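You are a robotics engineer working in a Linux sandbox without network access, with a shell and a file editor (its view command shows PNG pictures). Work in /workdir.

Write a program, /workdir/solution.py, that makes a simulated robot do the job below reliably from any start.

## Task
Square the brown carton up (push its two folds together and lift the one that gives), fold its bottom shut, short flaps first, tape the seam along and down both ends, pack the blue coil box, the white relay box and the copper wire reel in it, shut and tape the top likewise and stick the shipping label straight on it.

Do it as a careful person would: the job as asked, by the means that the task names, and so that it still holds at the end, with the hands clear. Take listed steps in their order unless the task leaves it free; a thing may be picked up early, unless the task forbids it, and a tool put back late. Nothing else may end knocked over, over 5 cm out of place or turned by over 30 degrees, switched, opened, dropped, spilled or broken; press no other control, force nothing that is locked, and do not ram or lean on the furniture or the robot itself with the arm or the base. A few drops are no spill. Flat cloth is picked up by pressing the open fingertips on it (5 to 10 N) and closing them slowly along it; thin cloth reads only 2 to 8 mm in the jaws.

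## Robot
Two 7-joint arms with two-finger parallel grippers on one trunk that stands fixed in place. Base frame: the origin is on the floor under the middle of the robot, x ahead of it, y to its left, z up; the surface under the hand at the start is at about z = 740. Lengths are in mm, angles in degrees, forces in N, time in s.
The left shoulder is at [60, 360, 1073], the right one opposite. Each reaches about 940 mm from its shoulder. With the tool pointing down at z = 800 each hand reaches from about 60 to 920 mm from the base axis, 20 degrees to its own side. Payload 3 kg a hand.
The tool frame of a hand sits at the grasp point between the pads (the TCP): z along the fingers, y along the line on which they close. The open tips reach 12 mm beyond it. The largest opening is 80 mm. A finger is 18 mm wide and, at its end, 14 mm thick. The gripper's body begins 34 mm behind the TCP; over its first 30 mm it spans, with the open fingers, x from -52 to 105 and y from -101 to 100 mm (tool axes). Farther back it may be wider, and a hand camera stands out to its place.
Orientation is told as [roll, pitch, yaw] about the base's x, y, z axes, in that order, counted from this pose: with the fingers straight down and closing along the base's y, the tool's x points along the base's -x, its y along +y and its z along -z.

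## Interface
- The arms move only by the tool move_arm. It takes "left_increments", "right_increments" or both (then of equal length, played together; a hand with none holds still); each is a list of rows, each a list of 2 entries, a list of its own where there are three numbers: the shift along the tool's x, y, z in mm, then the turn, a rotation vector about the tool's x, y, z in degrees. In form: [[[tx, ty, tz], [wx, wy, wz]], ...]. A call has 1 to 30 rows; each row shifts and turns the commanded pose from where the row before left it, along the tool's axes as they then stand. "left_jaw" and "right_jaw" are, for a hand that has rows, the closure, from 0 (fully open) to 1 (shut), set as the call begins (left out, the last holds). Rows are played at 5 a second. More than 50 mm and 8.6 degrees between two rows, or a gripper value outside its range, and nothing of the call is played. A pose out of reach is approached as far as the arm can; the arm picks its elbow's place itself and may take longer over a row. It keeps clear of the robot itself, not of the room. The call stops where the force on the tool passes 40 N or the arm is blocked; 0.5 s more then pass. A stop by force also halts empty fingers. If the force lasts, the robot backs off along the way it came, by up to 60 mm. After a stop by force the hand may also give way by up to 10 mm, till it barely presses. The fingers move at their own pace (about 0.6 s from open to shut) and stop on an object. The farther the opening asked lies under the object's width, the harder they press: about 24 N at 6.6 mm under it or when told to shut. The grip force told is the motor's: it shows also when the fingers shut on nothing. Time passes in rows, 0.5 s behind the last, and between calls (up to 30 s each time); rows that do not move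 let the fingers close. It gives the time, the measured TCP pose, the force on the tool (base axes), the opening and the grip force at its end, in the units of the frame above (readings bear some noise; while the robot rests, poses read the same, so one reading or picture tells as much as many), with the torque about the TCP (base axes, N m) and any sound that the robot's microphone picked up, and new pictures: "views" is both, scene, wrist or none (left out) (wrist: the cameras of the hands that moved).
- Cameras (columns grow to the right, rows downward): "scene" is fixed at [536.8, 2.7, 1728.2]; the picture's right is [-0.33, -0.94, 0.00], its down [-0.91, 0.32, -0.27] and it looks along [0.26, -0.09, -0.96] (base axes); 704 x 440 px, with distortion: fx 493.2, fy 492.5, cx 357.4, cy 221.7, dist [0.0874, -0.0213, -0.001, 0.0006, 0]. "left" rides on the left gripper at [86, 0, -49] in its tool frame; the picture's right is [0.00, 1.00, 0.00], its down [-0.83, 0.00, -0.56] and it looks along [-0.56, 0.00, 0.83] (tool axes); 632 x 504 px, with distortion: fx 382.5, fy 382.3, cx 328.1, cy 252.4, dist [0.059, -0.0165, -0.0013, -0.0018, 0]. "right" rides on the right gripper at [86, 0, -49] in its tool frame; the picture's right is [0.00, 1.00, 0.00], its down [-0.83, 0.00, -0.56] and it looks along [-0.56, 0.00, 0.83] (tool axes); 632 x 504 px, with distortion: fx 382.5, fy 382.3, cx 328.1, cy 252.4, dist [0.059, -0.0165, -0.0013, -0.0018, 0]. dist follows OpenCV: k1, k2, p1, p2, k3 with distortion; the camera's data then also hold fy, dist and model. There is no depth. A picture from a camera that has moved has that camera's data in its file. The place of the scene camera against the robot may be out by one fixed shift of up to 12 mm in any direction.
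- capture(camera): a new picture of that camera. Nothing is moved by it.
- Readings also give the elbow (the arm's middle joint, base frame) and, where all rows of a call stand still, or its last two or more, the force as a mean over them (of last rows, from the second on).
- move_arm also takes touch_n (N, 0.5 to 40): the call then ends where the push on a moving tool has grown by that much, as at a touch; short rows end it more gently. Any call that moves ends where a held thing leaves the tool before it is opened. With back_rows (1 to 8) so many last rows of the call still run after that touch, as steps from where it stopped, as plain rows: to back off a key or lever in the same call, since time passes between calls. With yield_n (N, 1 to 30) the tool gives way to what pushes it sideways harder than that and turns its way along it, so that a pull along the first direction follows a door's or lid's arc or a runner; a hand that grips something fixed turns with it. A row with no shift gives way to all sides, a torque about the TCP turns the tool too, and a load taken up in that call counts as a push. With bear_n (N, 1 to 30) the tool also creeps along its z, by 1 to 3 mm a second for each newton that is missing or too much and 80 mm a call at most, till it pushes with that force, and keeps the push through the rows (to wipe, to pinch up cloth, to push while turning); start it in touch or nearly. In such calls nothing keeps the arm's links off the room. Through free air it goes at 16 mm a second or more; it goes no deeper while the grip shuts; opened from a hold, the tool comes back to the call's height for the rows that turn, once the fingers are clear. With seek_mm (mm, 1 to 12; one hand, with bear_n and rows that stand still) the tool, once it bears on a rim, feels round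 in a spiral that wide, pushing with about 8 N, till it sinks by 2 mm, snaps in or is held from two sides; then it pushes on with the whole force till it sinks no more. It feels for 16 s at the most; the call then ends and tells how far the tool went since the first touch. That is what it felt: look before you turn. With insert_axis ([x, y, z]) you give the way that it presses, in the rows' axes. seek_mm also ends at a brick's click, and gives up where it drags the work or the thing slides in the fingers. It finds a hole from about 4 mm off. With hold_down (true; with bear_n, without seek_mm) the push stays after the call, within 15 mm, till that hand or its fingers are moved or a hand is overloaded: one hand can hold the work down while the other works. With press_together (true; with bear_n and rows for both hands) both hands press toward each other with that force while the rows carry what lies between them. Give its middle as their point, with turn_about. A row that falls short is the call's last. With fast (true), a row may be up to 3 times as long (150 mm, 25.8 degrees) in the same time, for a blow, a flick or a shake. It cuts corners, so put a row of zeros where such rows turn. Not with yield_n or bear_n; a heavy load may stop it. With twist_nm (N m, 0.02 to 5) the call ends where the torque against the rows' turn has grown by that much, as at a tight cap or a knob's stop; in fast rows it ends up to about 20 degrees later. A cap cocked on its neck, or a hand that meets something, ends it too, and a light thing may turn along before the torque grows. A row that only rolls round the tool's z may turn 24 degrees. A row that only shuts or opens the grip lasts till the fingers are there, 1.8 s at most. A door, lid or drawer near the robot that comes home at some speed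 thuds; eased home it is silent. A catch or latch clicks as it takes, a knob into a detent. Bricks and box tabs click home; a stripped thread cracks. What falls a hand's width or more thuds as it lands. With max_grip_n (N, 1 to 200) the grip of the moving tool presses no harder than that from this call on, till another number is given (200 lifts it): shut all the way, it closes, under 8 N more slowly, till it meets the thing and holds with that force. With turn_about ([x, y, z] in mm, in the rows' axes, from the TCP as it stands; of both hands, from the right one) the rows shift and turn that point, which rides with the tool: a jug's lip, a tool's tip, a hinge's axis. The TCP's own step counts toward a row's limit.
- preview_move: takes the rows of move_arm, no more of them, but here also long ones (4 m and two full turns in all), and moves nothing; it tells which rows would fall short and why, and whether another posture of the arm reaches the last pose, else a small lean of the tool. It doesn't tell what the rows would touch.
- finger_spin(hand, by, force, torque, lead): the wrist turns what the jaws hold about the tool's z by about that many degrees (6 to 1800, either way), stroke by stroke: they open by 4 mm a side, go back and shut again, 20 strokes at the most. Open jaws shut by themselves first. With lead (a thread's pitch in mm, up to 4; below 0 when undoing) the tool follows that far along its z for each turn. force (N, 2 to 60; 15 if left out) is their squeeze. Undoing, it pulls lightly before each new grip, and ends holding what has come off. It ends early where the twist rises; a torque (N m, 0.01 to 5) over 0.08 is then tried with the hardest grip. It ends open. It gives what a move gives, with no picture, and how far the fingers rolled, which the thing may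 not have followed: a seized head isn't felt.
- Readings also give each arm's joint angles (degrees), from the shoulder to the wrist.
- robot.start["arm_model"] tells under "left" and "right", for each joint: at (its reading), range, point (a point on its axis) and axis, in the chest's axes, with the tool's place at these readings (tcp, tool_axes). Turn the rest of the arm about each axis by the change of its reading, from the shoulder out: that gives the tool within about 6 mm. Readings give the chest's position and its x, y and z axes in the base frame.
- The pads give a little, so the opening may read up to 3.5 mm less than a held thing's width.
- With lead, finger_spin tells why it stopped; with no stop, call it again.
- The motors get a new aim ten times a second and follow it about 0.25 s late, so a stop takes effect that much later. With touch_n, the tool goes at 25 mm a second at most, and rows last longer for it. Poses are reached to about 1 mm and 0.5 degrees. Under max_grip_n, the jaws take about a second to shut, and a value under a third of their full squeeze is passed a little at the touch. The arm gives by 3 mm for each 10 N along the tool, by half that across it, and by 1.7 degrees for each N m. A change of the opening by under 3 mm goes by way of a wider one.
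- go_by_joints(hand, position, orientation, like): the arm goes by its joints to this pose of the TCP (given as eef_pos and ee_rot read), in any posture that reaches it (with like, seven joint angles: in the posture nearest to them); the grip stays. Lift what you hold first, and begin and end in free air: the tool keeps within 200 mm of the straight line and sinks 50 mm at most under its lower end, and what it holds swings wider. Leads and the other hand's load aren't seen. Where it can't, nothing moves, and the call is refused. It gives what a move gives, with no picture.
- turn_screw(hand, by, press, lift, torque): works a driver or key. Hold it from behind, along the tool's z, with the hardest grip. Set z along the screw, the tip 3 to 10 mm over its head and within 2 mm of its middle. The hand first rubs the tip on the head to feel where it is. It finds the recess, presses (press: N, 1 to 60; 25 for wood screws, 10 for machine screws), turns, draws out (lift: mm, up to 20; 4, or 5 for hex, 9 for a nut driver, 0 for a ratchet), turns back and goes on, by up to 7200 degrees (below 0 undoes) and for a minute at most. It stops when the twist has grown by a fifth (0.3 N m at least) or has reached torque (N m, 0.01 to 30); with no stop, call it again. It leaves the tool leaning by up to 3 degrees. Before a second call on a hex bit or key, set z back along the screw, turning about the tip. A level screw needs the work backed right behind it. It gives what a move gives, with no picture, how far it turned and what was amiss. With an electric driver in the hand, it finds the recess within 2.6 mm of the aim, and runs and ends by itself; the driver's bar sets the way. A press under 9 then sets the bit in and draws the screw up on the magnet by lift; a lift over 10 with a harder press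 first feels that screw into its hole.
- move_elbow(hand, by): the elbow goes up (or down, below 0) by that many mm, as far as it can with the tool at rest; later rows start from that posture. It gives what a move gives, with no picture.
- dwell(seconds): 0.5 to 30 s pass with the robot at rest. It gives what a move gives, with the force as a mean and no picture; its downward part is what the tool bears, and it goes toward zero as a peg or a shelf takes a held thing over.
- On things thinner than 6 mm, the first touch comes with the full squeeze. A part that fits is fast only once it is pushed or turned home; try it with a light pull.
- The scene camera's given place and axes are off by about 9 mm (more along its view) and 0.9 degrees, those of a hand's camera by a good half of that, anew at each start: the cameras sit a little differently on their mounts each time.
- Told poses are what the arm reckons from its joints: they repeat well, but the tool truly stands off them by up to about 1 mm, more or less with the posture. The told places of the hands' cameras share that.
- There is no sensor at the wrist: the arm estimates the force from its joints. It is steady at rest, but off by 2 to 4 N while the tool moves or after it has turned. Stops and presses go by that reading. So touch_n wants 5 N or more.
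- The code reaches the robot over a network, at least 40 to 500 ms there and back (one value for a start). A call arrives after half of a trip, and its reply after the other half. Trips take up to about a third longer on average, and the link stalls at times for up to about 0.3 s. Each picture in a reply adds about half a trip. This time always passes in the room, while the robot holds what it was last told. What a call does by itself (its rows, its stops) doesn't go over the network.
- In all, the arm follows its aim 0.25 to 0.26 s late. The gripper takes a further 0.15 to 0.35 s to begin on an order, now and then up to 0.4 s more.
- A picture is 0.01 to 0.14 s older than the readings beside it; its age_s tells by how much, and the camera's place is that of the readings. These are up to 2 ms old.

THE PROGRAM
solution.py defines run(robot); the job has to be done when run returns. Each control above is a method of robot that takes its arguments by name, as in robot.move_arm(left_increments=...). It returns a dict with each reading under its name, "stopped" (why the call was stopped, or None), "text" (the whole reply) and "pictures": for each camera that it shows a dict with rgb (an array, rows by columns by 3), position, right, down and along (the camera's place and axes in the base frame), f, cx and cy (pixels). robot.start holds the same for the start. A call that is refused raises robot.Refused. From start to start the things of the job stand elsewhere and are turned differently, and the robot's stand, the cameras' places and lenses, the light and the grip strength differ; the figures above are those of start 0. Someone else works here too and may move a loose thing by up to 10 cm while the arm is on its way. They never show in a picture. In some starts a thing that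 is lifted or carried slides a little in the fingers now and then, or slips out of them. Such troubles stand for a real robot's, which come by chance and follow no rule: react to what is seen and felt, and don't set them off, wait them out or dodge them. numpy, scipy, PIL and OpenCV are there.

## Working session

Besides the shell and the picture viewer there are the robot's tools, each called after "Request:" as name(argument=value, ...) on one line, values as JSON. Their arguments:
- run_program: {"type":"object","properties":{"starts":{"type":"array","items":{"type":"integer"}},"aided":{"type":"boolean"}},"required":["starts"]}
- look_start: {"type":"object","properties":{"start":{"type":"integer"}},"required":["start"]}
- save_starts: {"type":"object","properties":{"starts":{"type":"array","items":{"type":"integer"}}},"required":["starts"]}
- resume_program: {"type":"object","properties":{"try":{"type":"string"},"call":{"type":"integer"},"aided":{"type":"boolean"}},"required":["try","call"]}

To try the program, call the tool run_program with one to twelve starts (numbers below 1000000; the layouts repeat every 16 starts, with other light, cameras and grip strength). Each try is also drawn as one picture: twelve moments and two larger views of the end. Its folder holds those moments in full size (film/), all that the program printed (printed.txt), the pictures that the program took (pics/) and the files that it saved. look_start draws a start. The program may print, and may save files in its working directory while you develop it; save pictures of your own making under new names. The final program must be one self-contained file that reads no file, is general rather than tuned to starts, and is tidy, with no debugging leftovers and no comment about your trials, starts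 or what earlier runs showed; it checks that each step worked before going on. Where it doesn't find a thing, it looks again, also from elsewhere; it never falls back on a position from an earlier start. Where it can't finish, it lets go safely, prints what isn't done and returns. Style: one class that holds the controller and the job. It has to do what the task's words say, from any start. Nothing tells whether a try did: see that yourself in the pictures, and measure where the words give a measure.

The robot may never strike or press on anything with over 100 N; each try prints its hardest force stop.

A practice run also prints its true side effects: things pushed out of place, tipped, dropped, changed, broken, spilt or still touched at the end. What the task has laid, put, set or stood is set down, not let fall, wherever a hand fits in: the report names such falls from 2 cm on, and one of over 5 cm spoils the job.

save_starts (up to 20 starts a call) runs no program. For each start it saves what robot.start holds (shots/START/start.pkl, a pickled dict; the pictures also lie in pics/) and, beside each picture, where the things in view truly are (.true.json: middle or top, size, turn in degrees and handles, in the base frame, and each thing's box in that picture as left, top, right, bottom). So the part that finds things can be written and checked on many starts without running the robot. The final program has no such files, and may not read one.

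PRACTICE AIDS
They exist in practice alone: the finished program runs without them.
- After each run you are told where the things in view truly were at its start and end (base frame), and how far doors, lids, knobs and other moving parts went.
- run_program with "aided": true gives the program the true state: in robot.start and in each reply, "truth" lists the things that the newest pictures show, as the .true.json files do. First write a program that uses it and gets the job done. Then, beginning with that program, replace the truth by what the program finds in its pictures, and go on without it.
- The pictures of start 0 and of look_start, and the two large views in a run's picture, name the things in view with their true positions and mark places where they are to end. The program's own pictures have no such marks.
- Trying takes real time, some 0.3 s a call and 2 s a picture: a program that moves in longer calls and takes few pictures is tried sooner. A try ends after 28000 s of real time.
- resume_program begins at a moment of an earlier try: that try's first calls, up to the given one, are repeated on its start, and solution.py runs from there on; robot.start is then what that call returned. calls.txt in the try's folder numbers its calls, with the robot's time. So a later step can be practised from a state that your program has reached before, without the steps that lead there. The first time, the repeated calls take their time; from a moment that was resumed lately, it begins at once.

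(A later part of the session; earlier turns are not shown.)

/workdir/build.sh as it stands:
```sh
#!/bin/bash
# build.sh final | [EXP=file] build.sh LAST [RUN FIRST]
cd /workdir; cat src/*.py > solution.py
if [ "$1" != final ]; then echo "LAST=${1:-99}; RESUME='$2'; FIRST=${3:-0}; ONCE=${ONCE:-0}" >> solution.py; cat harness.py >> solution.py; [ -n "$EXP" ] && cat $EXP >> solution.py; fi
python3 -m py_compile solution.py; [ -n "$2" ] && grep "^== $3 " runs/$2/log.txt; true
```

```bash
cd /workdir && awk '/== 2 /,/== 4 /' runs/082_start61/log.txt | cut -c1-200 | tail -32; grep -h "carton bottom up" runs/08[02]_start*/log.txt | awk '/lbf=0/&&/rbf=0/&&/fbf=0/' | grep -o "lw=[0-9]*" | sort | uniq -c; grep -h "turn_over>tumble l" runs/08[02]_*/log.txt | grep -E "e[3-9]\." | awk 'NR%3==1' | cut -c1-140 | head -50; sed -n '/def squeeze/,/def tumble(/p' src/5_job.py
```

```text
 52 171.2 square_up>pop_open r[ 734 -390  858] e5.7 F[  0 -12   3] w55.9  
 53 172.6 square_up>pop_open l[641 -53 755] e3.0 F[-3  9  1] w56.4  
 54 175.3 square_up>pop_open r[ 725 -361  879] e2.3 F[-1 -9  2] w55.6  
 55 178.3 square_up>pop_open r[ 747 -440  805] e1.0 F[-3 -4 -1] w55.6  
 56 180.4 square_up>pop_open l[633 -26 930] e1.5 F[0 3 0] w56.4 r[ 748 -443  935] e1.0 F[-3 -5 -3] w55.6  
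 57 185.1 square_up>view_carton l[ 608   80 1100] e1.6 F[-1  3  1] w56.4 r[ 607 -321 1102] e0.2 F[ 0 -1 -2] w55.6  PIC
 59 188.3 square_up>view_carton l[ 607   81 1102] e0.7 F[-2  3  1] w56.4 r[ 607 -321 1102] e0.4 F[ 0 -1 -1] w55.6  PIC
      carton lying srl [ 672 -174   16   21    0    0    0    0] sc0.92 sh0.97 err [ 0.2  0.3 -0.2] bbf=0 btf=0 fbf=0 ftf=0 lbf=0 ltf=0 lw=20 rtf=0
 60 191.9 square_up>overfold l[635 -43 775] e0.5 F[0 4 0] w56.4 r[ 739 -411  834] e0.7 F[-2 -1 -2] w49.7  
 61 193.4 square_up>overfold l[637 -47 757] e0.6 F[0 3 1] w56.4 r[ 737 -402  807] e0.7 F[-1 -2  0] w49.7  
 62 194.9 square_up>overfold l[638 -54 755] e2.1 F[-1  8  1] w56.4 r[ 734 -390  807] e3.0 F[ 0 -7 -2] w50.2  
 63 198.4 square_up>overfold l[637 -51 755] e2.4 F[-2  6 -2] w56.4 r[ 710 -308  893] e4.0 F[ 1 -7  3] w50.7  
 64 202.2 square_up>overfold l[628 -19 757] e1.0 F[0 4 1] w56.4 r[ 694 -245  902] e8.6 F[-3 -5 11] w51.7  
 65 205.7 square_up>overfold l[ 580  153 1004] e1.3 F[-1  3 -1] w56.4  
 66 211.5 square_up>overfold r[ 671 -167  863] e1.3 F[-3 -1  1] w50.7  
 67 214.8 square_up>overfold r[ 708 -299  898] e1.3 F[-1 -2  0] w50.4  
 68 216.2 square_up>overfold r[ 716 -327  997] e0.2 F[-2 -1 -3] w50.4  
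 69 219.3 square_up>view_carton l[ 607   81 1102] e0.4 F[-2  4  1] w56.4 r[ 608 -321 1102] e0.4 F[-2  0 -1] w50.4  PIC
      carton lying srl [ 672 -175   16   77    0    0    0    0] sc0.94 sh0.93 err [ 0.1 -0.1 -0.1] bbf=0 btf=0 fbf=0 lbf=0 ltf=0 lw=76 rbf=0 rtf=0
== 3 stand it up call 69 t 219.3 cpu 38
      carton lying srl [ 672 -175   16   77    0    0    0    0] sc0.94 sh0.93 err [ 0.1  0.  -0. ] bbf=0 btf=0 fbf=0 lbf=0 ltf=0 lw=76 rbf=0 rtf=0
 70 225.7 stand_up>tumble l[622 -64 858] e1.0 F[-2  5  0] w44.5 LIM5=-158 r[ 703 -346  858] e0.6 F[-3  0 -2] w44.5  
 71 226.8 stand_up>tumble l[626 -75 858] e1.1 F[ 0  6 -1] w44.5 LIM5=-157 r[ 700 -334  858] e0.8 F[-3 -1 -1] w44.5 LIM7=-201  
 72 228.8 stand_up>tumble l[628 -82 858] e4.8 F[-5 16  3] w44.2 LIM5=-156 r[ 698 -329  860] e5.7 F[ 0 -8  1] w44.7 LIM7=-201  
 73 235.1 stand_up>tumble l[700 -42 896] e5.4 F[-1 13  3] w44.5 r[ 698 -298  895] e4.6 F[-3 -9 -2] w44.5  
 74 236.7 stand_up>tumble l[700 -42 883] e5.5 F[-1 12  5] w44.5 r[ 698 -298  884] e4.6 F[-3 -8 -2] w44.5  
 75 238.0 stand_up>tumble l[698 -23 884] e1.5 F[-3  4  3] w44.5 r[ 698 -316  883] e0.5 F[-2  2 -3] w44.5  
 76 239.6 stand_up>tumble l[ 697    4 1013] e1.4 F[-2  2  1] w44.5 r[ 698 -344 1012] e1.2 F[-2  2 -3] w44.5  
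 77 241.9 stand_up>tumble>view_carton l[ 606   82 1102] e1.5 F[-2  4  1] w44.5 r[ 606 -321 1101] e1.0 F[ 0  0 -2] w44.5  PIC
 80 248.7 stand_up>tumble>view_carton l[ 607   81 1101] e0.2 F[-1  3  1] w44.5 r[ 607 -321 1102] e0.7 F[ 0 -2 -2] w44.5  PIC
      carton bottom up srl [ 657 -169  -90   90    3    3    3   -2] sc0.84 sh0.91 err [-0.1 -0.6  4.5  0.2] bbf=0 btf=0 fbf=0 ftf=0 lbf=0 ltf=0 lw=89 rbf=0 rtf=0
== 4 shut and tape the bottom call 80 t 248.7 cpu 39
      2 lw=68
      2 lw=69
     14 lw=76
     14 lw=77
      8 lw=78
      4 lw=88
     56 lw=89
     32 lw=90
      4 lw=91
120 358.8 turn_over>tumble l[726 -37 885] e5.7 F[7 7 4] w43.8 r[ 641 -203  883] e4.4 F[-9 -3  3] w44.1  
128 375.9 turn_over>tumble l[664 -41 885] e4.9 F[2 7 2] w43.9 r[ 661 -227  884] e5.1 F[-6 -7  1] w44.1  
139 407.4 turn_over>tumble l[668 -47 907] e4.7 F[-1 10  2] w44.3 r[ 664 -233  906] e6.1 F[-4 -9  1] w44.2  
126 348.8 turn_over>tumble l[730 -41 884] e6.3 F[ 4  7 -1] w43.9 r[ 648 -209  884] e4.2 F[-5 -5  4] w43.9  
134 363.1 turn_over>tumble l[664 -41 884] e5.7 F[ 0 11  3] w43.9 r[ 662 -228  885] e5.1 F[-2 -8 -1] w43.9  
145 393.4 turn_over>tumble l[666 -45 907] e4.8 F[ 0 13  2] w44.3 r[ 665 -232  905] e6.4 F[ -1 -10   0] w43.9  
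163 477.3 turn_over>tumble l[718 -31 885] e6.3 F[ 7  8 -1] w43.6 r[ 631 -196  885] e3.5 F[-4 -9  3] w43.9  
171 493.6 turn_over>tumble l[664 -41 885] e5.6 F[ 3 10  0] w43.7 r[ 664 -227  885] e4.7 F[  8 -10  -4] w44.0  
182 521.1 turn_over>tumble l[666 -45 906] e4.0 F[1 9 2] w44.2 r[ 666 -232  905] e6.9 F[  9 -12  -2] w44.1  
126 359.4 turn_over>tumble l[708 -44 884] e5.9 F[ 3  9 -5] w43.9 r[ 639 -217  885] e4.5 F[-1 -7  3] w43.7  
134 374.1 turn_over>tumble l[664 -41 885] e5.3 F[-1 12 -3] w43.9 r[ 664 -227  885] e5.2 F[  3 -10   1] w43.9  
145 402.3 turn_over>tumble l[668 -45 907] e4.8 F[-3 13 -3] w44.2 r[ 666 -232  906] e6.2 F[  4 -11   2] w43.9  
136 385.1 turn_over>tumble l[728 -34 886] e6.8 F[ 1 11 -1] w43.7 r[ 641 -199  885] e4.0 F[-7 -9  4] w43.9  
144 401.7 turn_over>tumble l[666 -41 886] e6.7 F[-3 14  4] w43.7 r[ 663 -229  886] e5.6 F[ -2 -10   1] w43.9  
155 433.4 turn_over>tumble l[668 -44 905] e5.1 F[-4 14  7] w44.2 r[ 665 -231  906] e6.0 F[ 0 -9  1] w44.2  
125 359.6 turn_over>tumble l[729 -37 885] e5.3 F[10 12  4] w44.1 r[ 649 -205  884] e5.3 F[-1 -8  3] w43.9  
133 375.0 turn_over>tumble l[664 -44 886] e4.6 F[ 5 10  6] w44.1 r[ 660 -230  885] e5.9 F[  2 -12   1] w43.9  
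144 402.6 turn_over>tumble l[666 -46 906] e4.9 F[ 5 13  4] w44.3 r[ 662 -233  906] e6.0 F[  4 -13   1] w44.1  
134 376.6 turn_over>tumble l[727 -47 884] e6.2 F[ 6  4 -2] w44.0 r[ 641 -213  885] e4.6 F[-3 -6  0] w44.0  
142 391.9 turn_over>tumble l[663 -42 884] e5.5 F[ 0 10 -1] w44.1 r[ 661 -228  884] e4.7 F[  1 -11   1] w44.0  
152 417.9 turn_over>tumble l[668 -46 907] e5.2 F[ 0 11  1] w44.4 r[ 663 -233  905] e6.1 F[  2 -12   1] w44.1  
157 438.1 turn_over>tumble l[720 -41 884] e6.8 F[4 5 0] w43.6 r[ 638 -208  884] e3.8 F[ -4 -10   1] w44.0  
165 454.1 turn_over>tumble l[663 -41 884] e5.5 F[-2  8  1] w43.6 r[ 664 -228  885] e5.6 F[  3 -12  -1] w43.8  
176 480.0 turn_over>tumble l[667 -45 906] e4.5 F[-3  7  3] w44.0 r[ 667 -232  905] e6.9 F[  5 -10  -1] w44.2  
132 371.5 turn_over>tumble l[732 -44 885] e6.4 F[ 5  6 -2] w43.9 r[ 641 -207  884] e4.0 F[-2 -6  1] w43.9  
140 385.9 turn_over>tumble l[667 -42 885] e5.8 F[0 8 0] w44.2 r[ 664 -228  885] e4.8 F[ 0 -9  1] w43.9  
151 412.5 turn_over>tumble l[670 -45 906] e4.4 F[ 0 10  1] w44.2 r[ 668 -232  905] e6.0 F[ -1 -10   1] w43.9  
163 461.4 turn_over>tumble l[717 -35 885] e6.0 F[3 7 0] w43.8 r[ 633 -202  884] e4.5 F[-2 -8  1] w43.8  
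171 477.4 turn_over>tumble l[664 -42 885] e5.3 F[ 1  8 -1] w43.8 r[ 662 -228  884] e5.1 F[ 2 -9 -2] w43.8  
182 503.1 turn_over>tumble l[664 -42 905] e4.6 F[ 0  8 -1] w43.8 r[ 664 -228  905] e5.5 F[ 2 -8 -2] w43.8  
193 572.1 turn_over>tumble l[732 -21 885] e6.0 F[6 7 0] w43.7 r[ 645 -186  884] e4.8 F[-6 -7  2] w43.9  
201 588.7 turn_over>tumble l[661 -42 885] e4.5 F[0 9 2] w43.9 r[ 663 -229  885] e6.0 F[-2 -7 -4] w43.9  
212 615.5 turn_over>tumble l[666 -46 906] e3.9 F[-2 10  1] w44.3 r[ 666 -233  906] e6.9 F[ 1 -9 -5] w44.3  
164 457.9 turn_over>tumble l[728 -40 885] e7.1 F[ 5 10  0] w44.1 r[ 653 -210  885] e4.1 F[-2 -9  0] w43.8  
172 473.9 turn_over>tumble l[665 -40 886] e5.9 F[ 2 13  0] w44.1 r[ 664 -226  886] e5.3 F[  2 -10  -2] w44.1  
175 485.2 turn_over>tumble l[627 -24 855] e0.8 F[0 2 2] w44.1 r[ 629 -244  856] e3.1 F[ 2  1 -1] w43.8  
185 513.3 turn_over>tumble l[629 -44 811] e3.6 F[-2 10  4] w43.8 LIM7=-204 r[ 628 -230  811] e6.6 F[ 3 -9  1] w44.1 LIM7=-203  
124 377.6 turn_over>tumble l[641 -43 885] e4.7 F[-2  8  1] w43.8 r[ 640 -229  884] e6.3 F[ 3 -9 -2] w43.8  
132 399.4 turn_over>tumble l[630 -41 855] e6.3 F[-1  9  0] w43.8 r[ 626 -228  856] e4.9 F[ 2 -9  0] w43.8  
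143 429.0 turn_over>tumble l[630 -42 811] e5.2 F[-2  9  2] w43.4 LIM7=-204 r[ 628 -229  810] e5.8 F[  5 -11  -2] w44.1 LIM7=-201  
130 393.3 turn_over>tumble l[639 -42 884] e5.4 F[0 8 3] w43.7 r[ 639 -227  884] e4.4 F[-1 -8  2] w43.7  
138 416.6 turn_over>tumble l[627 -42 855] e5.0 F[ 0 10  0] w43.7 r[ 627 -227  855] e4.1 F[ 0 -8  2] w44.0  
149 447.6 turn_over>tumble l[630 -42 810] e5.4 F[ 0 10  1] w43.7 LIM7=-203 r[ 628 -227  810] e4.1 F[  0 -10   1] w44.0 LIM7=-203  
175 499.8 turn_over>tumble l[641 -43 885] e5.0 F[ 0 12  4] w43.6 r[ 639 -229  884] e6.0 F[  0 -10   3] w43.9  
183 521.5 turn_over>tumble l[630 -41 856] e6.7 F[ 4 14  3] w43.9 r[ 627 -227  857] e4.4 F[ -2 -10   6] w43.2 LIM7=-208  
194 547.0 turn_over>tumble l[630 -42 811] e5.3 F[ 1 13  4] w43.6 LIM7=-204 r[ 628 -228  811] e5.4 F[  0 -10   4] w44.3  
169 501.3 turn_over>tumble l[639 -43 884] e4.3 F[-2  9  4] w43.9 r[ 638 -228  884] e5.3 F[-1 -4  2] w43.9  
177 521.2 turn_over>tumble l[627 -42 854] e4.9 F[-2 11  2] w43.9 r[ 625 -228  856] e5.5 F[-1 -4  3] w43.9 LIM7=-208  
194 553.1 turn_over>tumble l[630 -41 855] e7.0 F[ 0 11  4] w44.5 LIM7=-205 r[ 628 -227  857] e4.5 F[-2 -6  7] w43.4 LIM7=-208  
205 579.6 turn_over>tumble l[630 -43 809] e4.4 F[ 0 10  2] w43.9 LIM7=-205 r[ 628 -229  810] e5.7 F[-2 -5  1] w43.9 LIM7=-201  
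    def squeeze(self, yaw):
        """The force with which the hands press toward each other across this direction."""
        return (self.force("left") - self.force("right")) @ axes(yaw)[1] / 2

    def pop_open(self, site):
        """Push the two folds together and lift the right one, which gives."""
        def left(press):
            return at_left_fold(site, 1, -press, 1.6)

        self.travel([at_left_fold(site, 0, 12, 120), at_left_fold(site, 0, 12, 25)],
                    [at_right_fold(site, 0, -12, 125), at_right_fold(site, 0, -12, 30)],
                    jaws={"left": 56, "right": 56})
        self.move(at_left_fold(site, 1, 8, 4), at_right_fold(site, 0, -8, 10), step=10)
        self.move([left(-4), left(11)], [at_right_fold(site, 0, press, 7.5) for press in (-4, 11)],
                  step=3, rest=2)
        self.move(right=at_right_fold(site, 0, 11, 31), step=6, rest=2)
        self.move(left(4), [at_right_fold(site, 20, 6), at_right_fold(site, 27, 4), at_right_fold(site, 33, 4)],
                  step=6, rest=3)
        if self.squeeze(site[2]) > 16:
            self.move(left(2), [at_right_fold(site, 20, 0), at_right_fold(site, 0, 5, 10)], step=10)
            self.move(at_left_fold(site, 1, 12, 4), at_right_fold(site, 0, -12, 10), step=8)
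            self.rise(*HANDS, height=900)
            return
        self.move(right=[at_right_fold(site, angle, 4) for angle in (39, 45)], step=10, rest=1)
        self.move(left=at_left_fold(site, 22, -2, 8.2), step=10)
        self.move(right=[at_right_fold(site, angle, 2) for angle in (50, 55, 60)], step=10, rest=4)
        self.move(right=[at_right_fold(site, 45, -1), at_right_fold(site, 30, -6),
                         at_right_fold(site, 22, -20)], step=12)
        self.move([at_left_fold(site, 22, 15, 14), at_left_fold(site, 10, 30, 180)],
                  [at_right_fold(site, 22, -22, 10), at_right_fold(site, 22, -22, 130)])
        self.carton[3] = 21

    def overfold(self, site, angle):
        """Lead the risen fold over to the other side, as far as the creases go, and back."""
        beside = astride_fold(site, angle, -10, -10)
        self.travel([at_left_fold(site, 12, 20, 130), at_left_fold(site, 12, 14, 25)],
                    [shifted(beside, 80 * Z), shifted(beside, 25 * Z)], jaws={"left": 56, "right": 50})
        self.move(at_left_fold(site, 12, 10, 7), astride_fold(site, angle, -3, -8), step=12)
        self.move(at_left_fold(site, 12, 1.5, 5.2), astride_fold(site, angle, 2, 2), step=4)
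        self.move(at_left_fold(site, 24, 2.5, 8.8),
                  [astride_fold(site, a, 3, 2) for a in np.linspace(angle, 70, 8)[1:]], step=10)
        upright = range(74, 99, 6)
        self.move([at_left_fold(site, 24, max(3, 27 - 74 * cos(a) / sin(a)), 8.8) for a in upright],
                  [astride_fold(site, a, 8, 1) for a in upright], step=6, rest=1)
        self.move(left=[at_left_fold(site, 24, 45, 20), at_left_fold(site, 24, 85, 150),
                        at_left_fold(site, 0, 220, 250)])
        self.move(right=[astride_fold(site, a, 7) for a in np.linspace(102, 133, 8)], step=10, rest=10)
        self.move(right=[astride_fold(site, a, 0) for a in range(125, 74, -10)], step=15, rest=1)
        self.move(right=shifted(self.aim["right"], 100 * Z - 30 * axes(site[2])[1]))
        self.carton[3] = 78

    def tumble(self, tumble, start, end, stance, state):
```

```bash
cd /workdir && grep -n "STOP" runs/082_start64/log.txt | cut -c1-200; awk '{print length}' src/*.py | sort -n | tail -3; ONCE=4 ./build.sh 10
```

```text
116
117
121
```

Request:
run_program(starts=[69,70,71,72,73,74,75,76,77,78,79,80], aided=true)

```text
start 69: the program ran to its end; ended at 1101 s after 355 calls; force stops 0; side effects: sp label is still touched; picture: runs/084_start69/film.png
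truly, at the start (base frame, mm): brown carton middle [799.0, -300.0, 742.0], turned -95.0 degrees; blue coil box middle [705.0, -53.0, 758.0], turned -149.0 degrees; brown carton inside top [755.0, -296.0, 818.0], turned -95.0 degrees; white relay box middle [641.0, 225.0, 757.0], turned 54.0 degrees; copper wire reel middle [701.0, 53.0, 760.0], turned -165.0 degrees; shipping label middle [854.0, 15.0, 815.0], turned -101.0 degrees; brown carton front bottom flap middle [711.0, -292.0, 742.0], turned to 0.0 degrees (shut 90.0, open 0.0); brown carton left bottom flap middle [718.0, -258.0, 748.0], turned to 0.0 degrees (shut 90.0, open 0.0); brown carton back bottom flap middle [698.0, -442.0, 751.0], turned to 0.0 degrees (shut 90.0, open 0.0); masking tape middle [790.0, 255.0, 752.0], turned -90.0 degrees; brown carton right bottom flap middle [699.0, -477.0, 744.0], turned to -0.0 degrees (shut 90.0, open 0.0); brown carton left wall middle [803.0, -265.0, 748.0], turned to 2.0 degrees (shut 90.0, open 0.0); label feeder middle [886.0, 8.0, 777.0], turned -101.0 degrees; brown carton back wall middle [786.0, -450.0, 751.0], turned to 178.0 degrees (shut 90.0, open 0.0); brown carton left top flap middle [887.0, -273.0, 748.0], turned to 0.0 degrees (shut 90.0, open 0.0); brown carton front top flap middle [888.0, -308.0, 742.0], turned to 0.0 degrees (shut 90.0, open 0.0)
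truly, at the end (base frame, mm): brown carton middle [636.0, -190.0, 792.0], turned 148.0 degrees; shipping label middle [362.0, 501.0, 979.0], turned 14.0 degrees
truly, parts that move: brown carton front bottom flap turns from 90 (shut) to 0 (open) degrees: 0 at the start, -108.7 to 91 on the way, 90 at the end; brown carton left bottom flap turns from 90 (shut) to 0 (open) degrees: 0 at the start, 0 to 122.2 on the way, 89.7 at the end; brown carton back bottom flap turns from 90 (shut) to 0 (open) degrees: 0 at the start, -105.6 to 90.3 on the way, 90 at the end; brown carton right bottom flap turns from 90 (shut) to 0 (open) degrees: -0 at the start, -0 to 122.4 on the way, 89.7 at the end; brown carton left wall turns from 90 (shut) to 0 (open) degrees: 2 at the start, 2 to 135 on the way, 88.2 at the end; brown carton back wall turns from 90 (shut) to 0 (open) degrees: 178 at the start, 45 to 178 on the way, 91.8 at the end; brown carton left top flap turns from 90 (shut) to 0 (open) degrees: 0 at the start, -110.6 to 124.5 on the way, 89.8 at the end; brown carton front top flap turns from 90 (shut) to 0 (open) degrees: 0 at the start, -109.9 to 90.6 on the way, 90.1 at the end

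start 70: the program ran to its end; ended at 829 s after 306 calls; force stops 0; side effects: none; picture: runs/084_start70/film.png
truly, at the start (base frame, mm): brown carton middle [735.0, -206.0, 742.0], turned -72.0 degrees; blue coil box middle [752.0, 138.0, 758.0], turned -167.0 degrees; brown carton inside top [693.0, -220.0, 818.0], turned -72.0 degrees; white relay box middle [670.0, 275.0, 757.0], turned -43.0 degrees; copper wire reel middle [630.0, 69.0, 760.0], turned 102.0 degrees; shipping label middle [779.0, 9.0, 815.0], turned -92.0 degrees; label feeder middle [812.0, 8.0, 777.0], turned -92.0 degrees; masking tape middle [790.0, 305.0, 752.0], turned -90.0 degrees; brown carton back bottom flap middle [698.0, -376.0, 751.0], turned to 0.0 degrees (shut 90.0, open 0.0); brown carton front bottom flap middle [651.0, -234.0, 742.0], turned to 0.0 degrees (shut 90.0, open 0.0); brown carton left bottom flap middle [643.0, -199.0, 748.0], turned to 0.0 degrees (shut 90.0, open 0.0); brown carton back wall middle [782.0, -348.0, 751.0], turned to 178.0 degrees (shut 90.0, open 0.0); brown carton left wall middle [724.0, -172.0, 748.0], turned to 2.0 degrees (shut 90.0, open 0.0); brown carton left top flap middle [805.0, -146.0, 748.0], turned to 0.0 degrees (shut 90.0, open 0.0); brown carton back top flap middle [866.0, -320.0, 751.0], turned to 0.0 degrees (shut 90.0, open 0.0); red tape gun middle [778.0, -582.0, 769.0], turned 17.0 degrees
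truly, at the end (base frame, mm): brown carton middle [612.0, -234.0, 792.0], turned 148.0 degrees; shipping label middle [672.0, -132.0, 845.0], turned -121.0 degrees
truly, parts that move: brown carton back bottom flap turns from 90 (shut) to 0 (open) degrees: 0 at the start, -104.3 to 90.3 on the way, 90 at the end; brown carton front bottom flap turns from 90 (shut) to 0 (open) degrees: 0 at the start, -108.6 to 90.6 on the way, 90 at the end; brown carton left bottom flap turns from 90 (shut) to 0 (open) degrees: 0 at the start, 0 to 120.8 on the way, 89.7 at the end; brown carton back wall turns from 90 (shut) to 0 (open) degrees: 178 at the start, 45 to 178 on the way, 92.5 at the end; brown carton left wall turns from 90 (shut) to 0 (open) degrees: 2 at the start, 2 to 135 on the way, 87.5 at the end; brown carton left top flap turns from 90 (shut) to 0 (open) degrees: 0 at the start, -107.8 to 119.4 on the way, 89.9 at the end; brown carton back top flap turns from 90 (shut) to 0 (open) degrees: 0 at the start, -104.8 to 90.3 on the way, 90.2 at the end; brown carton front top flap turns from 90 (shut) to 0 (open) degrees: 0 at the start, -108 to 90.3 on the way, 90.2 at the end

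start 71: the program ran to its end; ended at 811 s after 289 calls; force stops 0; side effects: none; picture: runs/084_start71/film.png
truly, at the start (base frame, mm): brown carton middle [755.0, -190.0, 742.0], turned -91.0 degrees; blue coil box middle [750.0, 56.0, 758.0], turned 56.0 degrees; brown carton inside top [711.0, -189.0, 818.0], turned -91.0 degrees; white relay box middle [638.0, 22.0, 757.0], turned 57.0 degrees; copper wire reel middle [737.0, 239.0, 760.0], turned -55.0 degrees; shipping label middle [843.0, 135.0, 815.0], turned -90.0 degrees; brown carton back bottom flap middle [665.0, -338.0, 751.0], turned to 0.0 degrees (shut 90.0, open 0.0); masking tape middle [790.0, 355.0, 752.0], turned -90.0 degrees; brown carton right bottom flap middle [668.0, -373.0, 744.0], turned to -0.0 degrees (shut 90.0, open 0.0); brown carton front bottom flap middle [667.0, -188.0, 742.0], turned to 0.0 degrees (shut 90.0, open 0.0); brown carton left bottom flap middle [671.0, -153.0, 748.0], turned to 0.0 degrees (shut 90.0, open 0.0); label feeder middle [876.0, 135.0, 777.0], turned -90.0 degrees; brown carton back wall middle [753.0, -340.0, 751.0], turned to 178.0 degrees (shut 90.0, open 0.0); brown carton left wall middle [756.0, -155.0, 748.0], turned to 2.0 degrees (shut 90.0, open 0.0)
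truly, at the end (base frame, mm): brown carton middle [641.0, -196.0, 792.0], turned 149.0 degrees; shipping label middle [699.0, -95.0, 845.0], turned -121.0 degrees
truly, parts that move: brown carton back bottom flap turns from 90 (shut) to 0 (open) degrees: 0 at the start, -106.6 to 90.3 on the way, 90 at the end; brown carton right bottom flap turns from 90 (shut) to 0 (open) degrees: -0 at the start, -0 to 119.7 on the way, 89.7 at the end; brown carton front bottom flap turns from 90 (shut) to 0 (open) degrees: 0 at the start, -107.1 to 90.8 on the way, 90 at the end; brown carton left bottom flap turns from 90 (shut) to 0 (open) degrees: 0 at the start, 0 to 125.2 on the way, 89.7 at the end; brown carton back wall turns from 90 (shut) to 0 (open) degrees: 178 at the start, 45 to 178 on the way, 92.5 at the end; brown carton left wall turns from 90 (shut) to 0 (open) degrees: 2 at the start, 2 to 135 on the way, 87.5 at the end; brown carton back top flap turns from 90 (shut) to 0 (open) degrees: 0 at the start, -107.4 to 90.3 on the way, 90.3 at the end; brown carton front top flap turns from 90 (shut) to 0 (open) degrees: 0 at the start, -109 to 90.6 on the way, 90.2 at the end

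start 72: the program ran to its end; ended at 862 s after 299 calls; force stops 1, the hardest at 40 N; side effects: none; picture: runs/084_start72/film.png
truly, at the start (base frame, mm): brown carton middle [708.0, -200.0, 742.0], turned -84.0 degrees; blue coil box middle [688.0, -14.0, 758.0], turned 74.0 degrees; brown carton inside top [664.0, -204.0, 818.0], turned -84.0 degrees; white relay box middle [717.0, 99.0, 757.0], turned 113.0 degrees; copper wire reel middle [805.0, 26.0, 760.0], turned 61.0 degrees; shipping label middle [845.0, 146.0, 815.0], turned -83.0 degrees; brown carton back bottom flap middle [635.0, -358.0, 751.0], turned to 0.0 degrees (shut 90.0, open 0.0); brown carton back wall middle [724.0, -349.0, 751.0], turned to 178.0 degrees (shut 90.0, open 0.0); brown carton front bottom flap middle [620.0, -209.0, 742.0], turned to 0.0 degrees (shut 90.0, open 0.0); brown carton left bottom flap middle [620.0, -173.0, 748.0], turned to 0.0 degrees (shut 90.0, open 0.0); brown carton back top flap middle [812.0, -340.0, 751.0], turned to 0.0 degrees (shut 90.0, open 0.0); brown carton left wall middle [705.0, -165.0, 748.0], turned to 2.0 degrees (shut 90.0, open 0.0); red tape gun middle [736.0, -577.0, 769.0], turned 13.0 degrees; brown carton front top flap middle [797.0, -190.0, 742.0], turned to 0.0 degrees (shut 90.0, open 0.0); brown carton left top flap middle [789.0, -156.0, 748.0], turned to 0.0 degrees (shut 90.0, open 0.0); label feeder middle [877.0, 150.0, 777.0], turned -83.0 degrees
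truly, at the end (base frame, mm): brown carton middle [639.0, -194.0, 792.0], turned 148.0 degrees; shipping label middle [698.0, -94.0, 845.0], turned -122.0 degrees
truly, parts that move: brown carton back bottom flap turns from 90 (shut) to 0 (open) degrees: 0 at the start, -105.2 to 90.3 on the way, 90 at the end; brown carton back wall turns from 90 (shut) to 0 (open) degrees: 178 at the start, 45 to 178 on the way, 92.5 at the end; brown carton front bottom flap turns from 90 (shut) to 0 (open) degrees: 0 at the start, -107.2 to 90.3 on the way, 90 at the end; brown carton left bottom flap turns from 90 (shut) to 0 (open) degrees: 0 at the start, 0 to 123.4 on the way, 89.7 at the end; brown carton back top flap turns from 90 (shut) to 0 (open) degrees: 0 at the start, -105.9 to 90.3 on the way, 90.2 at the end; brown carton left wall turns from 90 (shut) to 0 (open) degrees: 2 at the start, 2 to 135 on the way, 87.5 at the end; brown carton front top flap turns from 90 (shut) to 0 (open) degrees: 0 at the start, -108.6 to 90.5 on the way, 90.2 at the end; brown carton left top flap turns from 90 (shut) to 0 (open) degrees: 0 at the start, -112.4 to 121.9 on the way, 89.9 at the end

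start 73: the program ran to its end; ended at 743 s after 274 calls; force stops 0; side effects: none; picture: runs/084_start73/film.png
truly, at the start (base frame, mm): brown carton middle [694.0, -136.0, 742.0], turned -81.0 degrees; blue coil box middle [724.0, 60.0, 758.0], turned -120.0 degrees; brown carton inside top [650.0, -143.0, 818.0], turned -81.0 degrees; white relay box middle [668.0, 259.0, 757.0], turned 141.0 degrees; copper wire reel middle [762.0, 212.0, 760.0], turned -32.0 degrees; shipping label middle [864.0, 142.0, 815.0], turned -114.0 degrees; brown carton back bottom flap middle [629.0, -298.0, 751.0], turned to 0.0 degrees (shut 90.0, open 0.0); brown carton back wall middle [717.0, -284.0, 751.0], turned to 178.0 degrees (shut 90.0, open 0.0); brown carton front bottom flap middle [606.0, -150.0, 742.0], turned to 0.0 degrees (shut 90.0, open 0.0); brown carton back top flap middle [805.0, -270.0, 751.0], turned to 0.0 degrees (shut 90.0, open 0.0); brown carton left bottom flap middle [604.0, -115.0, 748.0], turned to 0.0 degrees (shut 90.0, open 0.0); brown carton left wall middle [688.0, -101.0, 748.0], turned to 2.0 degrees (shut 90.0, open 0.0); brown carton front top flap middle [781.0, -122.0, 742.0], turned to 0.0 degrees (shut 90.0, open 0.0); brown carton left top flap middle [772.0, -88.0, 748.0], turned to 0.0 degrees (shut 90.0, open 0.0); red tape gun middle [758.0, -507.0, 769.0], turned -8.0 degrees; masking tape middle [790.0, 355.0, 752.0], turned -90.0 degrees
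truly, at the end (base frame, mm): brown carton middle [642.0, -192.0, 792.0], turned 149.0 degrees; shipping label middle [699.0, -93.0, 845.0], turned -121.0 degrees
truly, parts that move: brown carton back bottom flap turns from 90 (shut) to 0 (open) degrees: 0 at the start, -106.9 to 90.3 on the way, 90 at the end; brown carton back wall turns from 90 (shut) to 0 (open) degrees: 178 at the start, 45 to 178 on the way, 92.6 at the end; brown carton front bottom flap turns from 90 (shut) to 0 (open) degrees: 0 at the start, -109.4 to 90.9 on the way, 90 at the end; brown carton back top flap turns from 90 (shut) to 0 (open) degrees: 0 at the start, -105.6 to 90.3 on the way, 90.2 at the end; brown carton left bottom flap turns from 90 (shut) to 0 (open) degrees: 0 at the start, 0 to 124.4 on the way, 89.7 at the end; brown carton left wall turns from 90 (shut) to 0 (open) degrees: 2 at the start, 2 to 135 on the way, 87.4 at the end; brown carton front top flap turns from 90 (shut) to 0 (open) degrees: 0 at the start, -111.2 to 90.5 on the way, 90.1 at the end; brown carton left top flap turns from 90 (shut) to 0 (open) degrees: 0 at the start, -112.6 to 123.1 on the way, 89.9 at the end

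start 74: the program ran to its end; ended at 763 s after 293 calls; force stops 0; side effects: none; picture: runs/084_start74/film.png
truly, at the start (base frame, mm): brown carton middle [712.0, -24.0, 742.0], turned -81.0 degrees; blue coil box middle [664.0, 168.0, 758.0], turned -26.0 degrees; brown carton inside top [668.0, -31.0, 818.0], turned -81.0 degrees; white relay box middle [626.0, 300.0, 757.0], turned -56.0 degrees; copper wire reel middle [708.0, 259.0, 760.0], turned -98.0 degrees; shipping label middle [869.0, 104.0, 815.0], turned -75.0 degrees; brown carton back bottom flap middle [647.0, -185.0, 751.0], turned to 0.0 degrees (shut 90.0, open 0.0); brown carton front bottom flap middle [624.0, -37.0, 742.0], turned to 0.0 degrees (shut 90.0, open 0.0); brown carton left bottom flap middle [623.0, -2.0, 748.0], turned to 0.0 degrees (shut 90.0, open 0.0); brown carton back wall middle [735.0, -172.0, 751.0], turned to 178.0 degrees (shut 90.0, open 0.0); brown carton left wall middle [707.0, 11.0, 748.0], turned to 2.0 degrees (shut 90.0, open 0.0); masking tape middle [790.0, 405.0, 752.0], turned -90.0 degrees; brown carton back top flap middle [823.0, -158.0, 751.0], turned to 0.0 degrees (shut 90.0, open 0.0); brown carton left top flap middle [791.0, 24.0, 748.0], turned to 0.0 degrees (shut 90.0, open 0.0); brown carton front top flap middle [800.0, -10.0, 742.0], turned to 0.0 degrees (shut 90.0, open 0.0)
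truly, at the end (base frame, mm): brown carton middle [641.0, -193.0, 792.0], turned 149.0 degrees; shipping label middle [698.0, -91.0, 845.0], turned -121.0 degrees
truly, parts that move: brown carton back bottom flap turns from 90 (shut) to 0 (open) degrees: 0 at the start, -106 to 90.3 on the way, 90 at the end; brown carton front bottom flap turns from 90 (shut) to 0 (open) degrees: 0 at the start, -106.9 to 90.3 on the way, 90 at the end; brown carton left bottom flap turns from 90 (shut) to 0 (open) degrees: 0 at the start, 0 to 123.3 on the way, 89.7 at the end; brown carton back wall turns from 90 (shut) to 0 (open) degrees: 178 at the start, 45.2 to 178 on the way, 92.5 at the end; brown carton left wall turns from 90 (shut) to 0 (open) degrees: 2 at the start, 2 to 134.8 on the way, 87.5 at the end; brown carton back top flap turns from 90 (shut) to 0 (open) degrees: 0 at the start, -106.8 to 90.3 on the way, 90.2 at the end; brown carton left top flap turns from 90 (shut) to 0 (open) degrees: 0 at the start, -107.6 to 121.9 on the way, 89.9 at the end; brown carton front top flap turns from 90 (shut) to 0 (open) degrees: 0 at the start, -108.7 to 90.6 on the way, 90.2 at the end

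start 75: the program ran to its end; ended at 771 s after 281 calls; force stops 1, the hardest at 40 N; side effects: none; picture: runs/084_start75/film.png
truly, at the start (base frame, mm): brown carton middle [669.0, -51.0, 742.0], turned -77.0 degrees; blue coil box middle [650.0, 156.0, 758.0], turned 42.0 degrees; brown carton inside top [626.0, -61.0, 818.0], turned -77.0 degrees; white relay box middle [591.0, 306.0, 757.0], turned -117.0 degrees; copper wire reel middle [674.0, 356.0, 760.0], turned 20.0 degrees; shipping label middle [852.0, 178.0, 815.0], turned -92.0 degrees; brown carton front bottom flap middle [583.0, -71.0, 742.0], turned to 0.0 degrees (shut 90.0, open 0.0); brown carton left bottom flap middle [578.0, -36.0, 748.0], turned to 0.0 degrees (shut 90.0, open 0.0); brown carton back bottom flap middle [617.0, -217.0, 751.0], turned to 0.0 degrees (shut 90.0, open 0.0); brown carton left wall middle [661.0, -16.0, 748.0], turned to 2.0 degrees (shut 90.0, open 0.0); brown carton back wall middle [704.0, -196.0, 751.0], turned to 178.0 degrees (shut 90.0, open 0.0); brown carton left top flap middle [743.0, 3.0, 748.0], turned to 0.0 degrees (shut 90.0, open 0.0); brown carton front top flap middle [755.0, -30.0, 742.0], turned to 0.0 degrees (shut 90.0, open 0.0); brown carton back top flap middle [790.0, -176.0, 751.0], turned to 0.0 degrees (shut 90.0, open 0.0); masking tape middle [790.0, 405.0, 752.0], turned -90.0 degrees
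truly, at the end (base frame, mm): brown carton middle [637.0, -197.0, 792.0], turned 149.0 degrees; shipping label middle [696.0, -95.0, 845.0], turned -121.0 degrees
truly, parts that move: brown carton front bottom flap turns from 90 (shut) to 0 (open) degrees: 0 at the start, -107.2 to 90.7 on the way, 90 at the end; brown carton left bottom flap turns from 90 (shut) to 0 (open) degrees: 0 at the start, 0 to 121 on the way, 89.7 at the end; brown carton back bottom flap turns from 90 (shut) to 0 (open) degrees: 0 at the start, -105.6 to 90.3 on the way, 90 at the end; brown carton left wall turns from 90 (shut) to 0 (open) degrees: 2 at the start, 2 to 134.9 on the way, 87.9 at the end; brown carton back wall turns from 90 (shut) to 0 (open) degrees: 178 at the start, 45.1 to 178 on the way, 92.1 at the end; brown carton left top flap turns from 90 (shut) to 0 (open) degrees: 0 at the start, -111.8 to 123.4 on the way, 89.9 at the end; brown carton front top flap turns from 90 (shut) to 0 (open) degrees: 0 at the start, -109.4 to 90.6 on the way, 90.2 at the end; brown carton back top flap turns from 90 (shut) to 0 (open) degrees: 0 at the start, -106.7 to 90.3 on the way, 90.2 at the end

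start 76: the program ran to its end; ended at 797 s after 288 calls; force stops 0; side effects: none; picture: runs/084_start76/film.png
truly, at the start (base frame, mm): brown carton middle [740.0, -111.0, 742.0], turned -97.0 degrees; blue coil box middle [676.0, 106.0, 758.0], turned -125.0 degrees; brown carton inside top [696.0, -106.0, 818.0], turned -97.0 degrees; white relay box middle [779.0, 104.0, 757.0], turned 92.0 degrees; copper wire reel middle [835.0, 250.0, 760.0], turned -150.0 degrees; shipping label middle [893.0, 112.0, 815.0], turned -105.0 degrees; brown carton back bottom flap middle [633.0, -249.0, 751.0], turned to 0.0 degrees (shut 90.0, open 0.0); brown carton front bottom flap middle [652.0, -100.0, 742.0], turned to 0.0 degrees (shut 90.0, open 0.0); brown carton back wall middle [721.0, -260.0, 751.0], turned to 178.0 degrees (shut 90.0, open 0.0); brown carton left bottom flap middle [660.0, -66.0, 748.0], turned to 0.0 degrees (shut 90.0, open 0.0); brown carton left wall middle [744.0, -76.0, 748.0], turned to 2.0 degrees (shut 90.0, open 0.0); brown carton back top flap middle [809.0, -271.0, 751.0], turned to 0.0 degrees (shut 90.0, open 0.0); masking tape middle [840.0, 355.0, 752.0], turned -90.0 degrees; brown carton front top flap middle [828.0, -122.0, 742.0], turned to 0.0 degrees (shut 90.0, open 0.0)
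truly, at the end (base frame, mm): brown carton middle [639.0, -190.0, 792.0], turned 147.0 degrees; shipping label middle [699.0, -92.0, 845.0], turned -123.0 degrees
truly, parts that move: brown carton back bottom flap turns from 90 (shut) to 0 (open) degrees: 0 at the start, -104.8 to 90.3 on the way, 90 at the end; brown carton front bottom flap turns from 90 (shut) to 0 (open) degrees: 0 at the start, -107.9 to 90.8 on the way, 90 at the end; brown carton back wall turns from 90 (shut) to 0 (open) degrees: 178 at the start, 45 to 178 on the way, 92.6 at the end; brown carton left bottom flap turns from 90 (shut) to 0 (open) degrees: 0 at the start, 0 to 125.2 on the way, 89.7 at the end; brown carton left wall turns from 90 (shut) to 0 (open) degrees: 2 at the start, 2 to 135 on the way, 87.4 at the end; brown carton back top flap turns from 90 (shut) to 0 (open) degrees: 0 at the start, -105.8 to 90.3 on the way, 90.2 at the end; brown carton front top flap turns from 90 (shut) to 0 (open) degrees: 0 at the start, -108.4 to 90.6 on the way, 90.2 at the end; brown carton left top flap turns from 90 (shut) to 0 (open) degrees: 0 at the start, -111.8 to 123.4 on the way, 89.9 at the end

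start 77: the program ran to its end; ended at 960 s after 337 calls; force stops 0; side effects: none; picture: runs/084_start77/film.png
truly, at the start (base frame, mm): brown carton middle [699.0, -214.0, 742.0], turned -77.0 degrees; blue coil box middle [918.0, -172.0, 758.0], turned 26.0 degrees; brown carton inside top [656.0, -225.0, 818.0], turned -77.0 degrees; white relay box middle [679.0, 150.0, 757.0], turned 85.0 degrees; copper wire reel middle [780.0, -46.0, 760.0], turned -55.0 degrees; shipping label middle [778.0, 100.0, 815.0], turned -72.0 degrees; brown carton left bottom flap middle [608.0, -200.0, 748.0], turned to 0.0 degrees (shut 90.0, open 0.0); brown carton front bottom flap middle [613.0, -235.0, 742.0], turned to 0.0 degrees (shut 90.0, open 0.0); brown carton back bottom flap middle [647.0, -381.0, 751.0], turned to 0.0 degrees (shut 90.0, open 0.0); brown carton left wall middle [691.0, -180.0, 748.0], turned to 2.0 degrees (shut 90.0, open 0.0); label feeder middle [809.0, 110.0, 777.0], turned -72.0 degrees; brown carton back wall middle [734.0, -360.0, 751.0], turned to 178.0 degrees (shut 90.0, open 0.0); brown carton left top flap middle [773.0, -160.0, 748.0], turned to 0.0 degrees (shut 90.0, open 0.0); brown carton front top flap middle [785.0, -194.0, 742.0], turned to 0.0 degrees (shut 90.0, open 0.0); brown carton back top flap middle [820.0, -339.0, 751.0], turned to 0.0 degrees (shut 90.0, open 0.0); masking tape middle [840.0, 305.0, 752.0], turned -90.0 degrees
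truly, at the end (base frame, mm): brown carton middle [634.0, -206.0, 792.0], turned 149.0 degrees; shipping label middle [692.0, -105.0, 845.0], turned -120.0 degrees
truly, parts that move: brown carton left bottom flap turns from 90 (shut) to 0 (open) degrees: 0 at the start, -3.2 to 126.1 on the way, 89.7 at the end; brown carton front bottom flap turns from 90 (shut) to 0 (open) degrees: 0 at the start, -107.2 to 90.9 on the way, 90 at the end; brown carton back bottom flap turns from 90 (shut) to 0 (open) degrees: 0 at the start, -106.8 to 90.3 on the way, 90 at the end; brown carton left wall turns from 90 (shut) to 0 (open) degrees: 2 at the start, 2 to 135 on the way, 87.5 at the end; brown carton back wall turns from 90 (shut) to 0 (open) degrees: 178 at the start, 45 to 178 on the way, 92.5 at the end; brown carton left top flap turns from 90 (shut) to 0 (open) degrees: 0 at the start, -109.1 to 121 on the way, 89.9 at the end; brown carton front top flap turns from 90 (shut) to 0 (open) degrees: 0 at the start, -108.5 to 90.5 on the way, 90.2 at the end; brown carton back top flap turns from 90 (shut) to 0 (open) degrees: 0 at the start, -106.7 to 90.3 on the way, 90.2 at the end

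start 78: the program ran to its end; ended at 1098 s after 351 calls; force stops 1, the hardest at 42 N; side effects: none; picture: runs/084_start78/film.png
truly, at the start (base frame, mm): brown carton middle [723.0, -142.0, 742.0], turned -83.0 degrees; blue coil box middle [715.0, 79.0, 758.0], turned -171.0 degrees; brown carton inside top [679.0, -148.0, 818.0], turned -83.0 degrees; white relay box middle [692.0, 269.0, 757.0], turned -22.0 degrees; copper wire reel middle [904.0, 272.0, 760.0], turned 87.0 degrees; shipping label middle [886.0, 103.0, 815.0], turned -99.0 degrees; brown carton back bottom flap middle [654.0, -302.0, 751.0], turned to 0.0 degrees (shut 90.0, open 0.0); brown carton back wall middle [742.0, -291.0, 751.0], turned to 178.0 degrees (shut 90.0, open 0.0); brown carton front bottom flap middle [635.0, -154.0, 742.0], turned to 0.0 degrees (shut 90.0, open 0.0); brown carton left bottom flap middle [635.0, -118.0, 748.0], turned to 0.0 degrees (shut 90.0, open 0.0); brown carton left wall middle [719.0, -107.0, 748.0], turned to 2.0 degrees (shut 90.0, open 0.0); brown carton back top flap middle [830.0, -280.0, 751.0], turned to 0.0 degrees (shut 90.0, open 0.0); brown carton front top flap middle [811.0, -131.0, 742.0], turned to 0.0 degrees (shut 90.0, open 0.0); brown carton left top flap middle [803.0, -97.0, 748.0], turned to 0.0 degrees (shut 90.0, open 0.0); red tape gun middle [802.0, -535.0, 769.0], turned -6.0 degrees; masking tape middle [840.0, 405.0, 752.0], turned -90.0 degrees
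truly, at the end (base frame, mm): brown carton middle [643.0, -195.0, 792.0], turned 150.0 degrees; shipping label middle [698.0, -92.0, 845.0], turned -120.0 degrees
truly, parts that move: brown carton back bottom flap turns from 90 (shut) to 0 (open) degrees: 0 at the start, -103.8 to 90.3 on the way, 90 at the end; brown carton back wall turns from 90 (shut) to 0 (open) degrees: 178 at the start, 45.2 to 178 on the way, 92.6 at the end; brown carton front bottom flap turns from 90 (shut) to 0 (open) degrees: 0 at the start, -106.1 to 90.7 on the way, 90 at the end; brown carton left bottom flap turns from 90 (shut) to 0 (open) degrees: 0 at the start, -6.8 to 153.3 on the way, 89.7 at the end; brown carton left wall turns from 90 (shut) to 0 (open) degrees: 2 at the start, 2 to 134.8 on the way, 87.4 at the end; brown carton back top flap turns from 90 (shut) to 0 (open) degrees: 0 at the start, -105.6 to 90.3 on the way, 90.2 at the end; brown carton front top flap turns from 90 (shut) to 0 (open) degrees: 0 at the start, -108.5 to 90.3 on the way, 90.1 at the end; brown carton left top flap turns from 90 (shut) to 0 (open) degrees: 0 at the start, -110.4 to 121.2 on the way, 89.9 at the end

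start 79: the program ran to its end; ended at 986 s after 345 calls; force stops 0; side effects: blue coil box was let fall 2 cm into its place; picture: runs/084_start79/film.png
truly, at the start (base frame, mm): brown carton middle [678.0, -210.0, 742.0], turned -87.0 degrees; blue coil box middle [698.0, 84.0, 758.0], turned -157.0 degrees; brown carton inside top [634.0, -213.0, 818.0], turned -87.0 degrees; white relay box middle [665.0, -39.0, 757.0], turned 10.0 degrees; copper wire reel middle [669.0, 199.0, 760.0], turned 94.0 degrees; shipping label middle [827.0, 72.0, 815.0], turned -58.0 degrees; brown carton back bottom flap middle [598.0, -365.0, 751.0], turned to 0.0 degrees (shut 90.0, open 0.0); brown carton back wall middle [687.0, -360.0, 751.0], turned to 178.0 degrees (shut 90.0, open 0.0); brown carton front bottom flap middle [589.0, -216.0, 742.0], turned to 0.0 degrees (shut 90.0, open 0.0); brown carton left bottom flap middle [591.0, -180.0, 748.0], turned to 0.0 degrees (shut 90.0, open 0.0); brown carton left wall middle [676.0, -175.0, 748.0], turned to 2.0 degrees (shut 90.0, open 0.0); brown carton back top flap middle [776.0, -355.0, 751.0], turned to 0.0 degrees (shut 90.0, open 0.0); brown carton front top flap middle [767.0, -205.0, 742.0], turned to 0.0 degrees (shut 90.0, open 0.0); label feeder middle [855.0, 90.0, 777.0], turned -58.0 degrees; brown carton left top flap middle [761.0, -170.0, 748.0], turned to 0.0 degrees (shut 90.0, open 0.0); masking tape middle [790.0, 355.0, 752.0], turned -90.0 degrees
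truly, at the end (base frame, mm): brown carton middle [601.0, -251.0, 792.0], turned 148.0 degrees; shipping label middle [659.0, -150.0, 845.0], turned -122.0 degrees; brown carton front top flap middle [621.0, -218.0, 843.0], turned to 90.2 degrees (shut 90.0, open 0.0)
truly, parts that move: brown carton back bottom flap turns from 90 (shut) to 0 (open) degrees: 0 at the start, -106.7 to 90.3 on the way, 90 at the end; brown carton back wall turns from 90 (shut) to 0 (open) degrees: 178 at the start, 45 to 178 on the way, 92.5 at the end; brown carton front bottom flap turns from 90 (shut) to 0 (open) degrees: 0 at the start, -106.5 to 90.3 on the way, 90 at the end; brown carton left bottom flap turns from 90 (shut) to 0 (open) degrees: 0 at the start, 0 to 124.8 on the way, 89.7 at the end; brown carton left wall turns from 90 (shut) to 0 (open) degrees: 2 at the start, 2 to 135 on the way, 87.5 at the end; brown carton back top flap turns from 90 (shut) to 0 (open) degrees: 0 at the start, -107.2 to 90.3 on the way, 90.2 at the end; brown carton front top flap turns from 90 (shut) to 0 (open) degrees: 0 at the start, -108.8 to 90.6 on the way, 90.2 at the end; brown carton left top flap turns from 90 (shut) to 0 (open) degrees: 0 at the start, -109.2 to 122.9 on the way, 89.9 at the end

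start 80: the program ran to its end; ended at 783 s after 287 calls; force stops 0; side effects: none; picture: runs/084_start80/film.png
truly, at the start (base frame, mm): brown carton middle [740.0, -120.0, 742.0], turned -90.0 degrees; blue coil box middle [613.0, 32.0, 758.0], turned -2.0 degrees; brown carton inside top [695.0, -120.0, 818.0], turned -90.0 degrees; white relay box middle [879.0, 40.0, 757.0], turned -95.0 degrees; copper wire reel middle [665.0, 240.0, 760.0], turned -168.0 degrees; shipping label middle [843.0, 185.0, 815.0], turned -90.0 degrees; brown carton back bottom flap middle [651.0, -270.0, 751.0], turned to 0.0 degrees (shut 90.0, open 0.0); brown carton front bottom flap middle [651.0, -120.0, 742.0], turned to 0.0 degrees (shut 90.0, open 0.0); brown carton back wall middle [740.0, -270.0, 751.0], turned to 178.0 degrees (shut 90.0, open 0.0); brown carton left bottom flap middle [655.0, -85.0, 748.0], turned to 0.0 degrees (shut 90.0, open 0.0); brown carton left wall middle [740.0, -85.0, 748.0], turned to 2.0 degrees (shut 90.0, open 0.0); masking tape middle [790.0, 405.0, 752.0], turned -90.0 degrees; brown carton back top flap middle [829.0, -270.0, 751.0], turned to 0.0 degrees (shut 90.0, open 0.0); brown carton front top flap middle [829.0, -120.0, 742.0], turned to 0.0 degrees (shut 90.0, open 0.0); brown carton left top flap middle [825.0, -85.0, 748.0], turned to 0.0 degrees (shut 90.0, open 0.0); label feeder middle [876.0, 185.0, 777.0], turned -90.0 degrees
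truly, at the end (base frame, mm): brown carton middle [641.0, -190.0, 792.0], turned 148.0 degrees; shipping label middle [699.0, -90.0, 845.0], turned -122.0 degrees
truly, parts that move: brown carton back bottom flap turns from 90 (shut) to 0 (open) degrees: 0 at the start, -106.1 to 90.3 on the way, 90 at the end; brown carton front bottom flap turns from 90 (shut) to 0 (open) degrees: 0 at the start, -106.2 to 90.3 on the way, 90 at the end; brown carton back wall turns from 90 (shut) to 0 (open) degrees: 178 at the start, 45 to 178 on the way, 92.5 at the end; brown carton left bottom flap turns from 90 (shut) to 0 (open) degrees: 0 at the start, 0 to 124 on the way, 89.7 at the end; brown carton left wall turns from 90 (shut) to 0 (open) degrees: 2 at the start, 2 to 135 on the way, 87.5 at the end; brown carton back top flap turns from 90 (shut) to 0 (open) degrees: 0 at the start, -105.9 to 90.3 on the way, 90.2 at the end; brown carton front top flap turns from 90 (shut) to 0 (open) degrees: 0 at the start, -110.2 to 90.6 on the way, 90.2 at the end; brown carton left top flap turns from 90 (shut) to 0 (open) degrees: 0 at the start, -108.9 to 121.8 on the way, 89.9 at the end
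```

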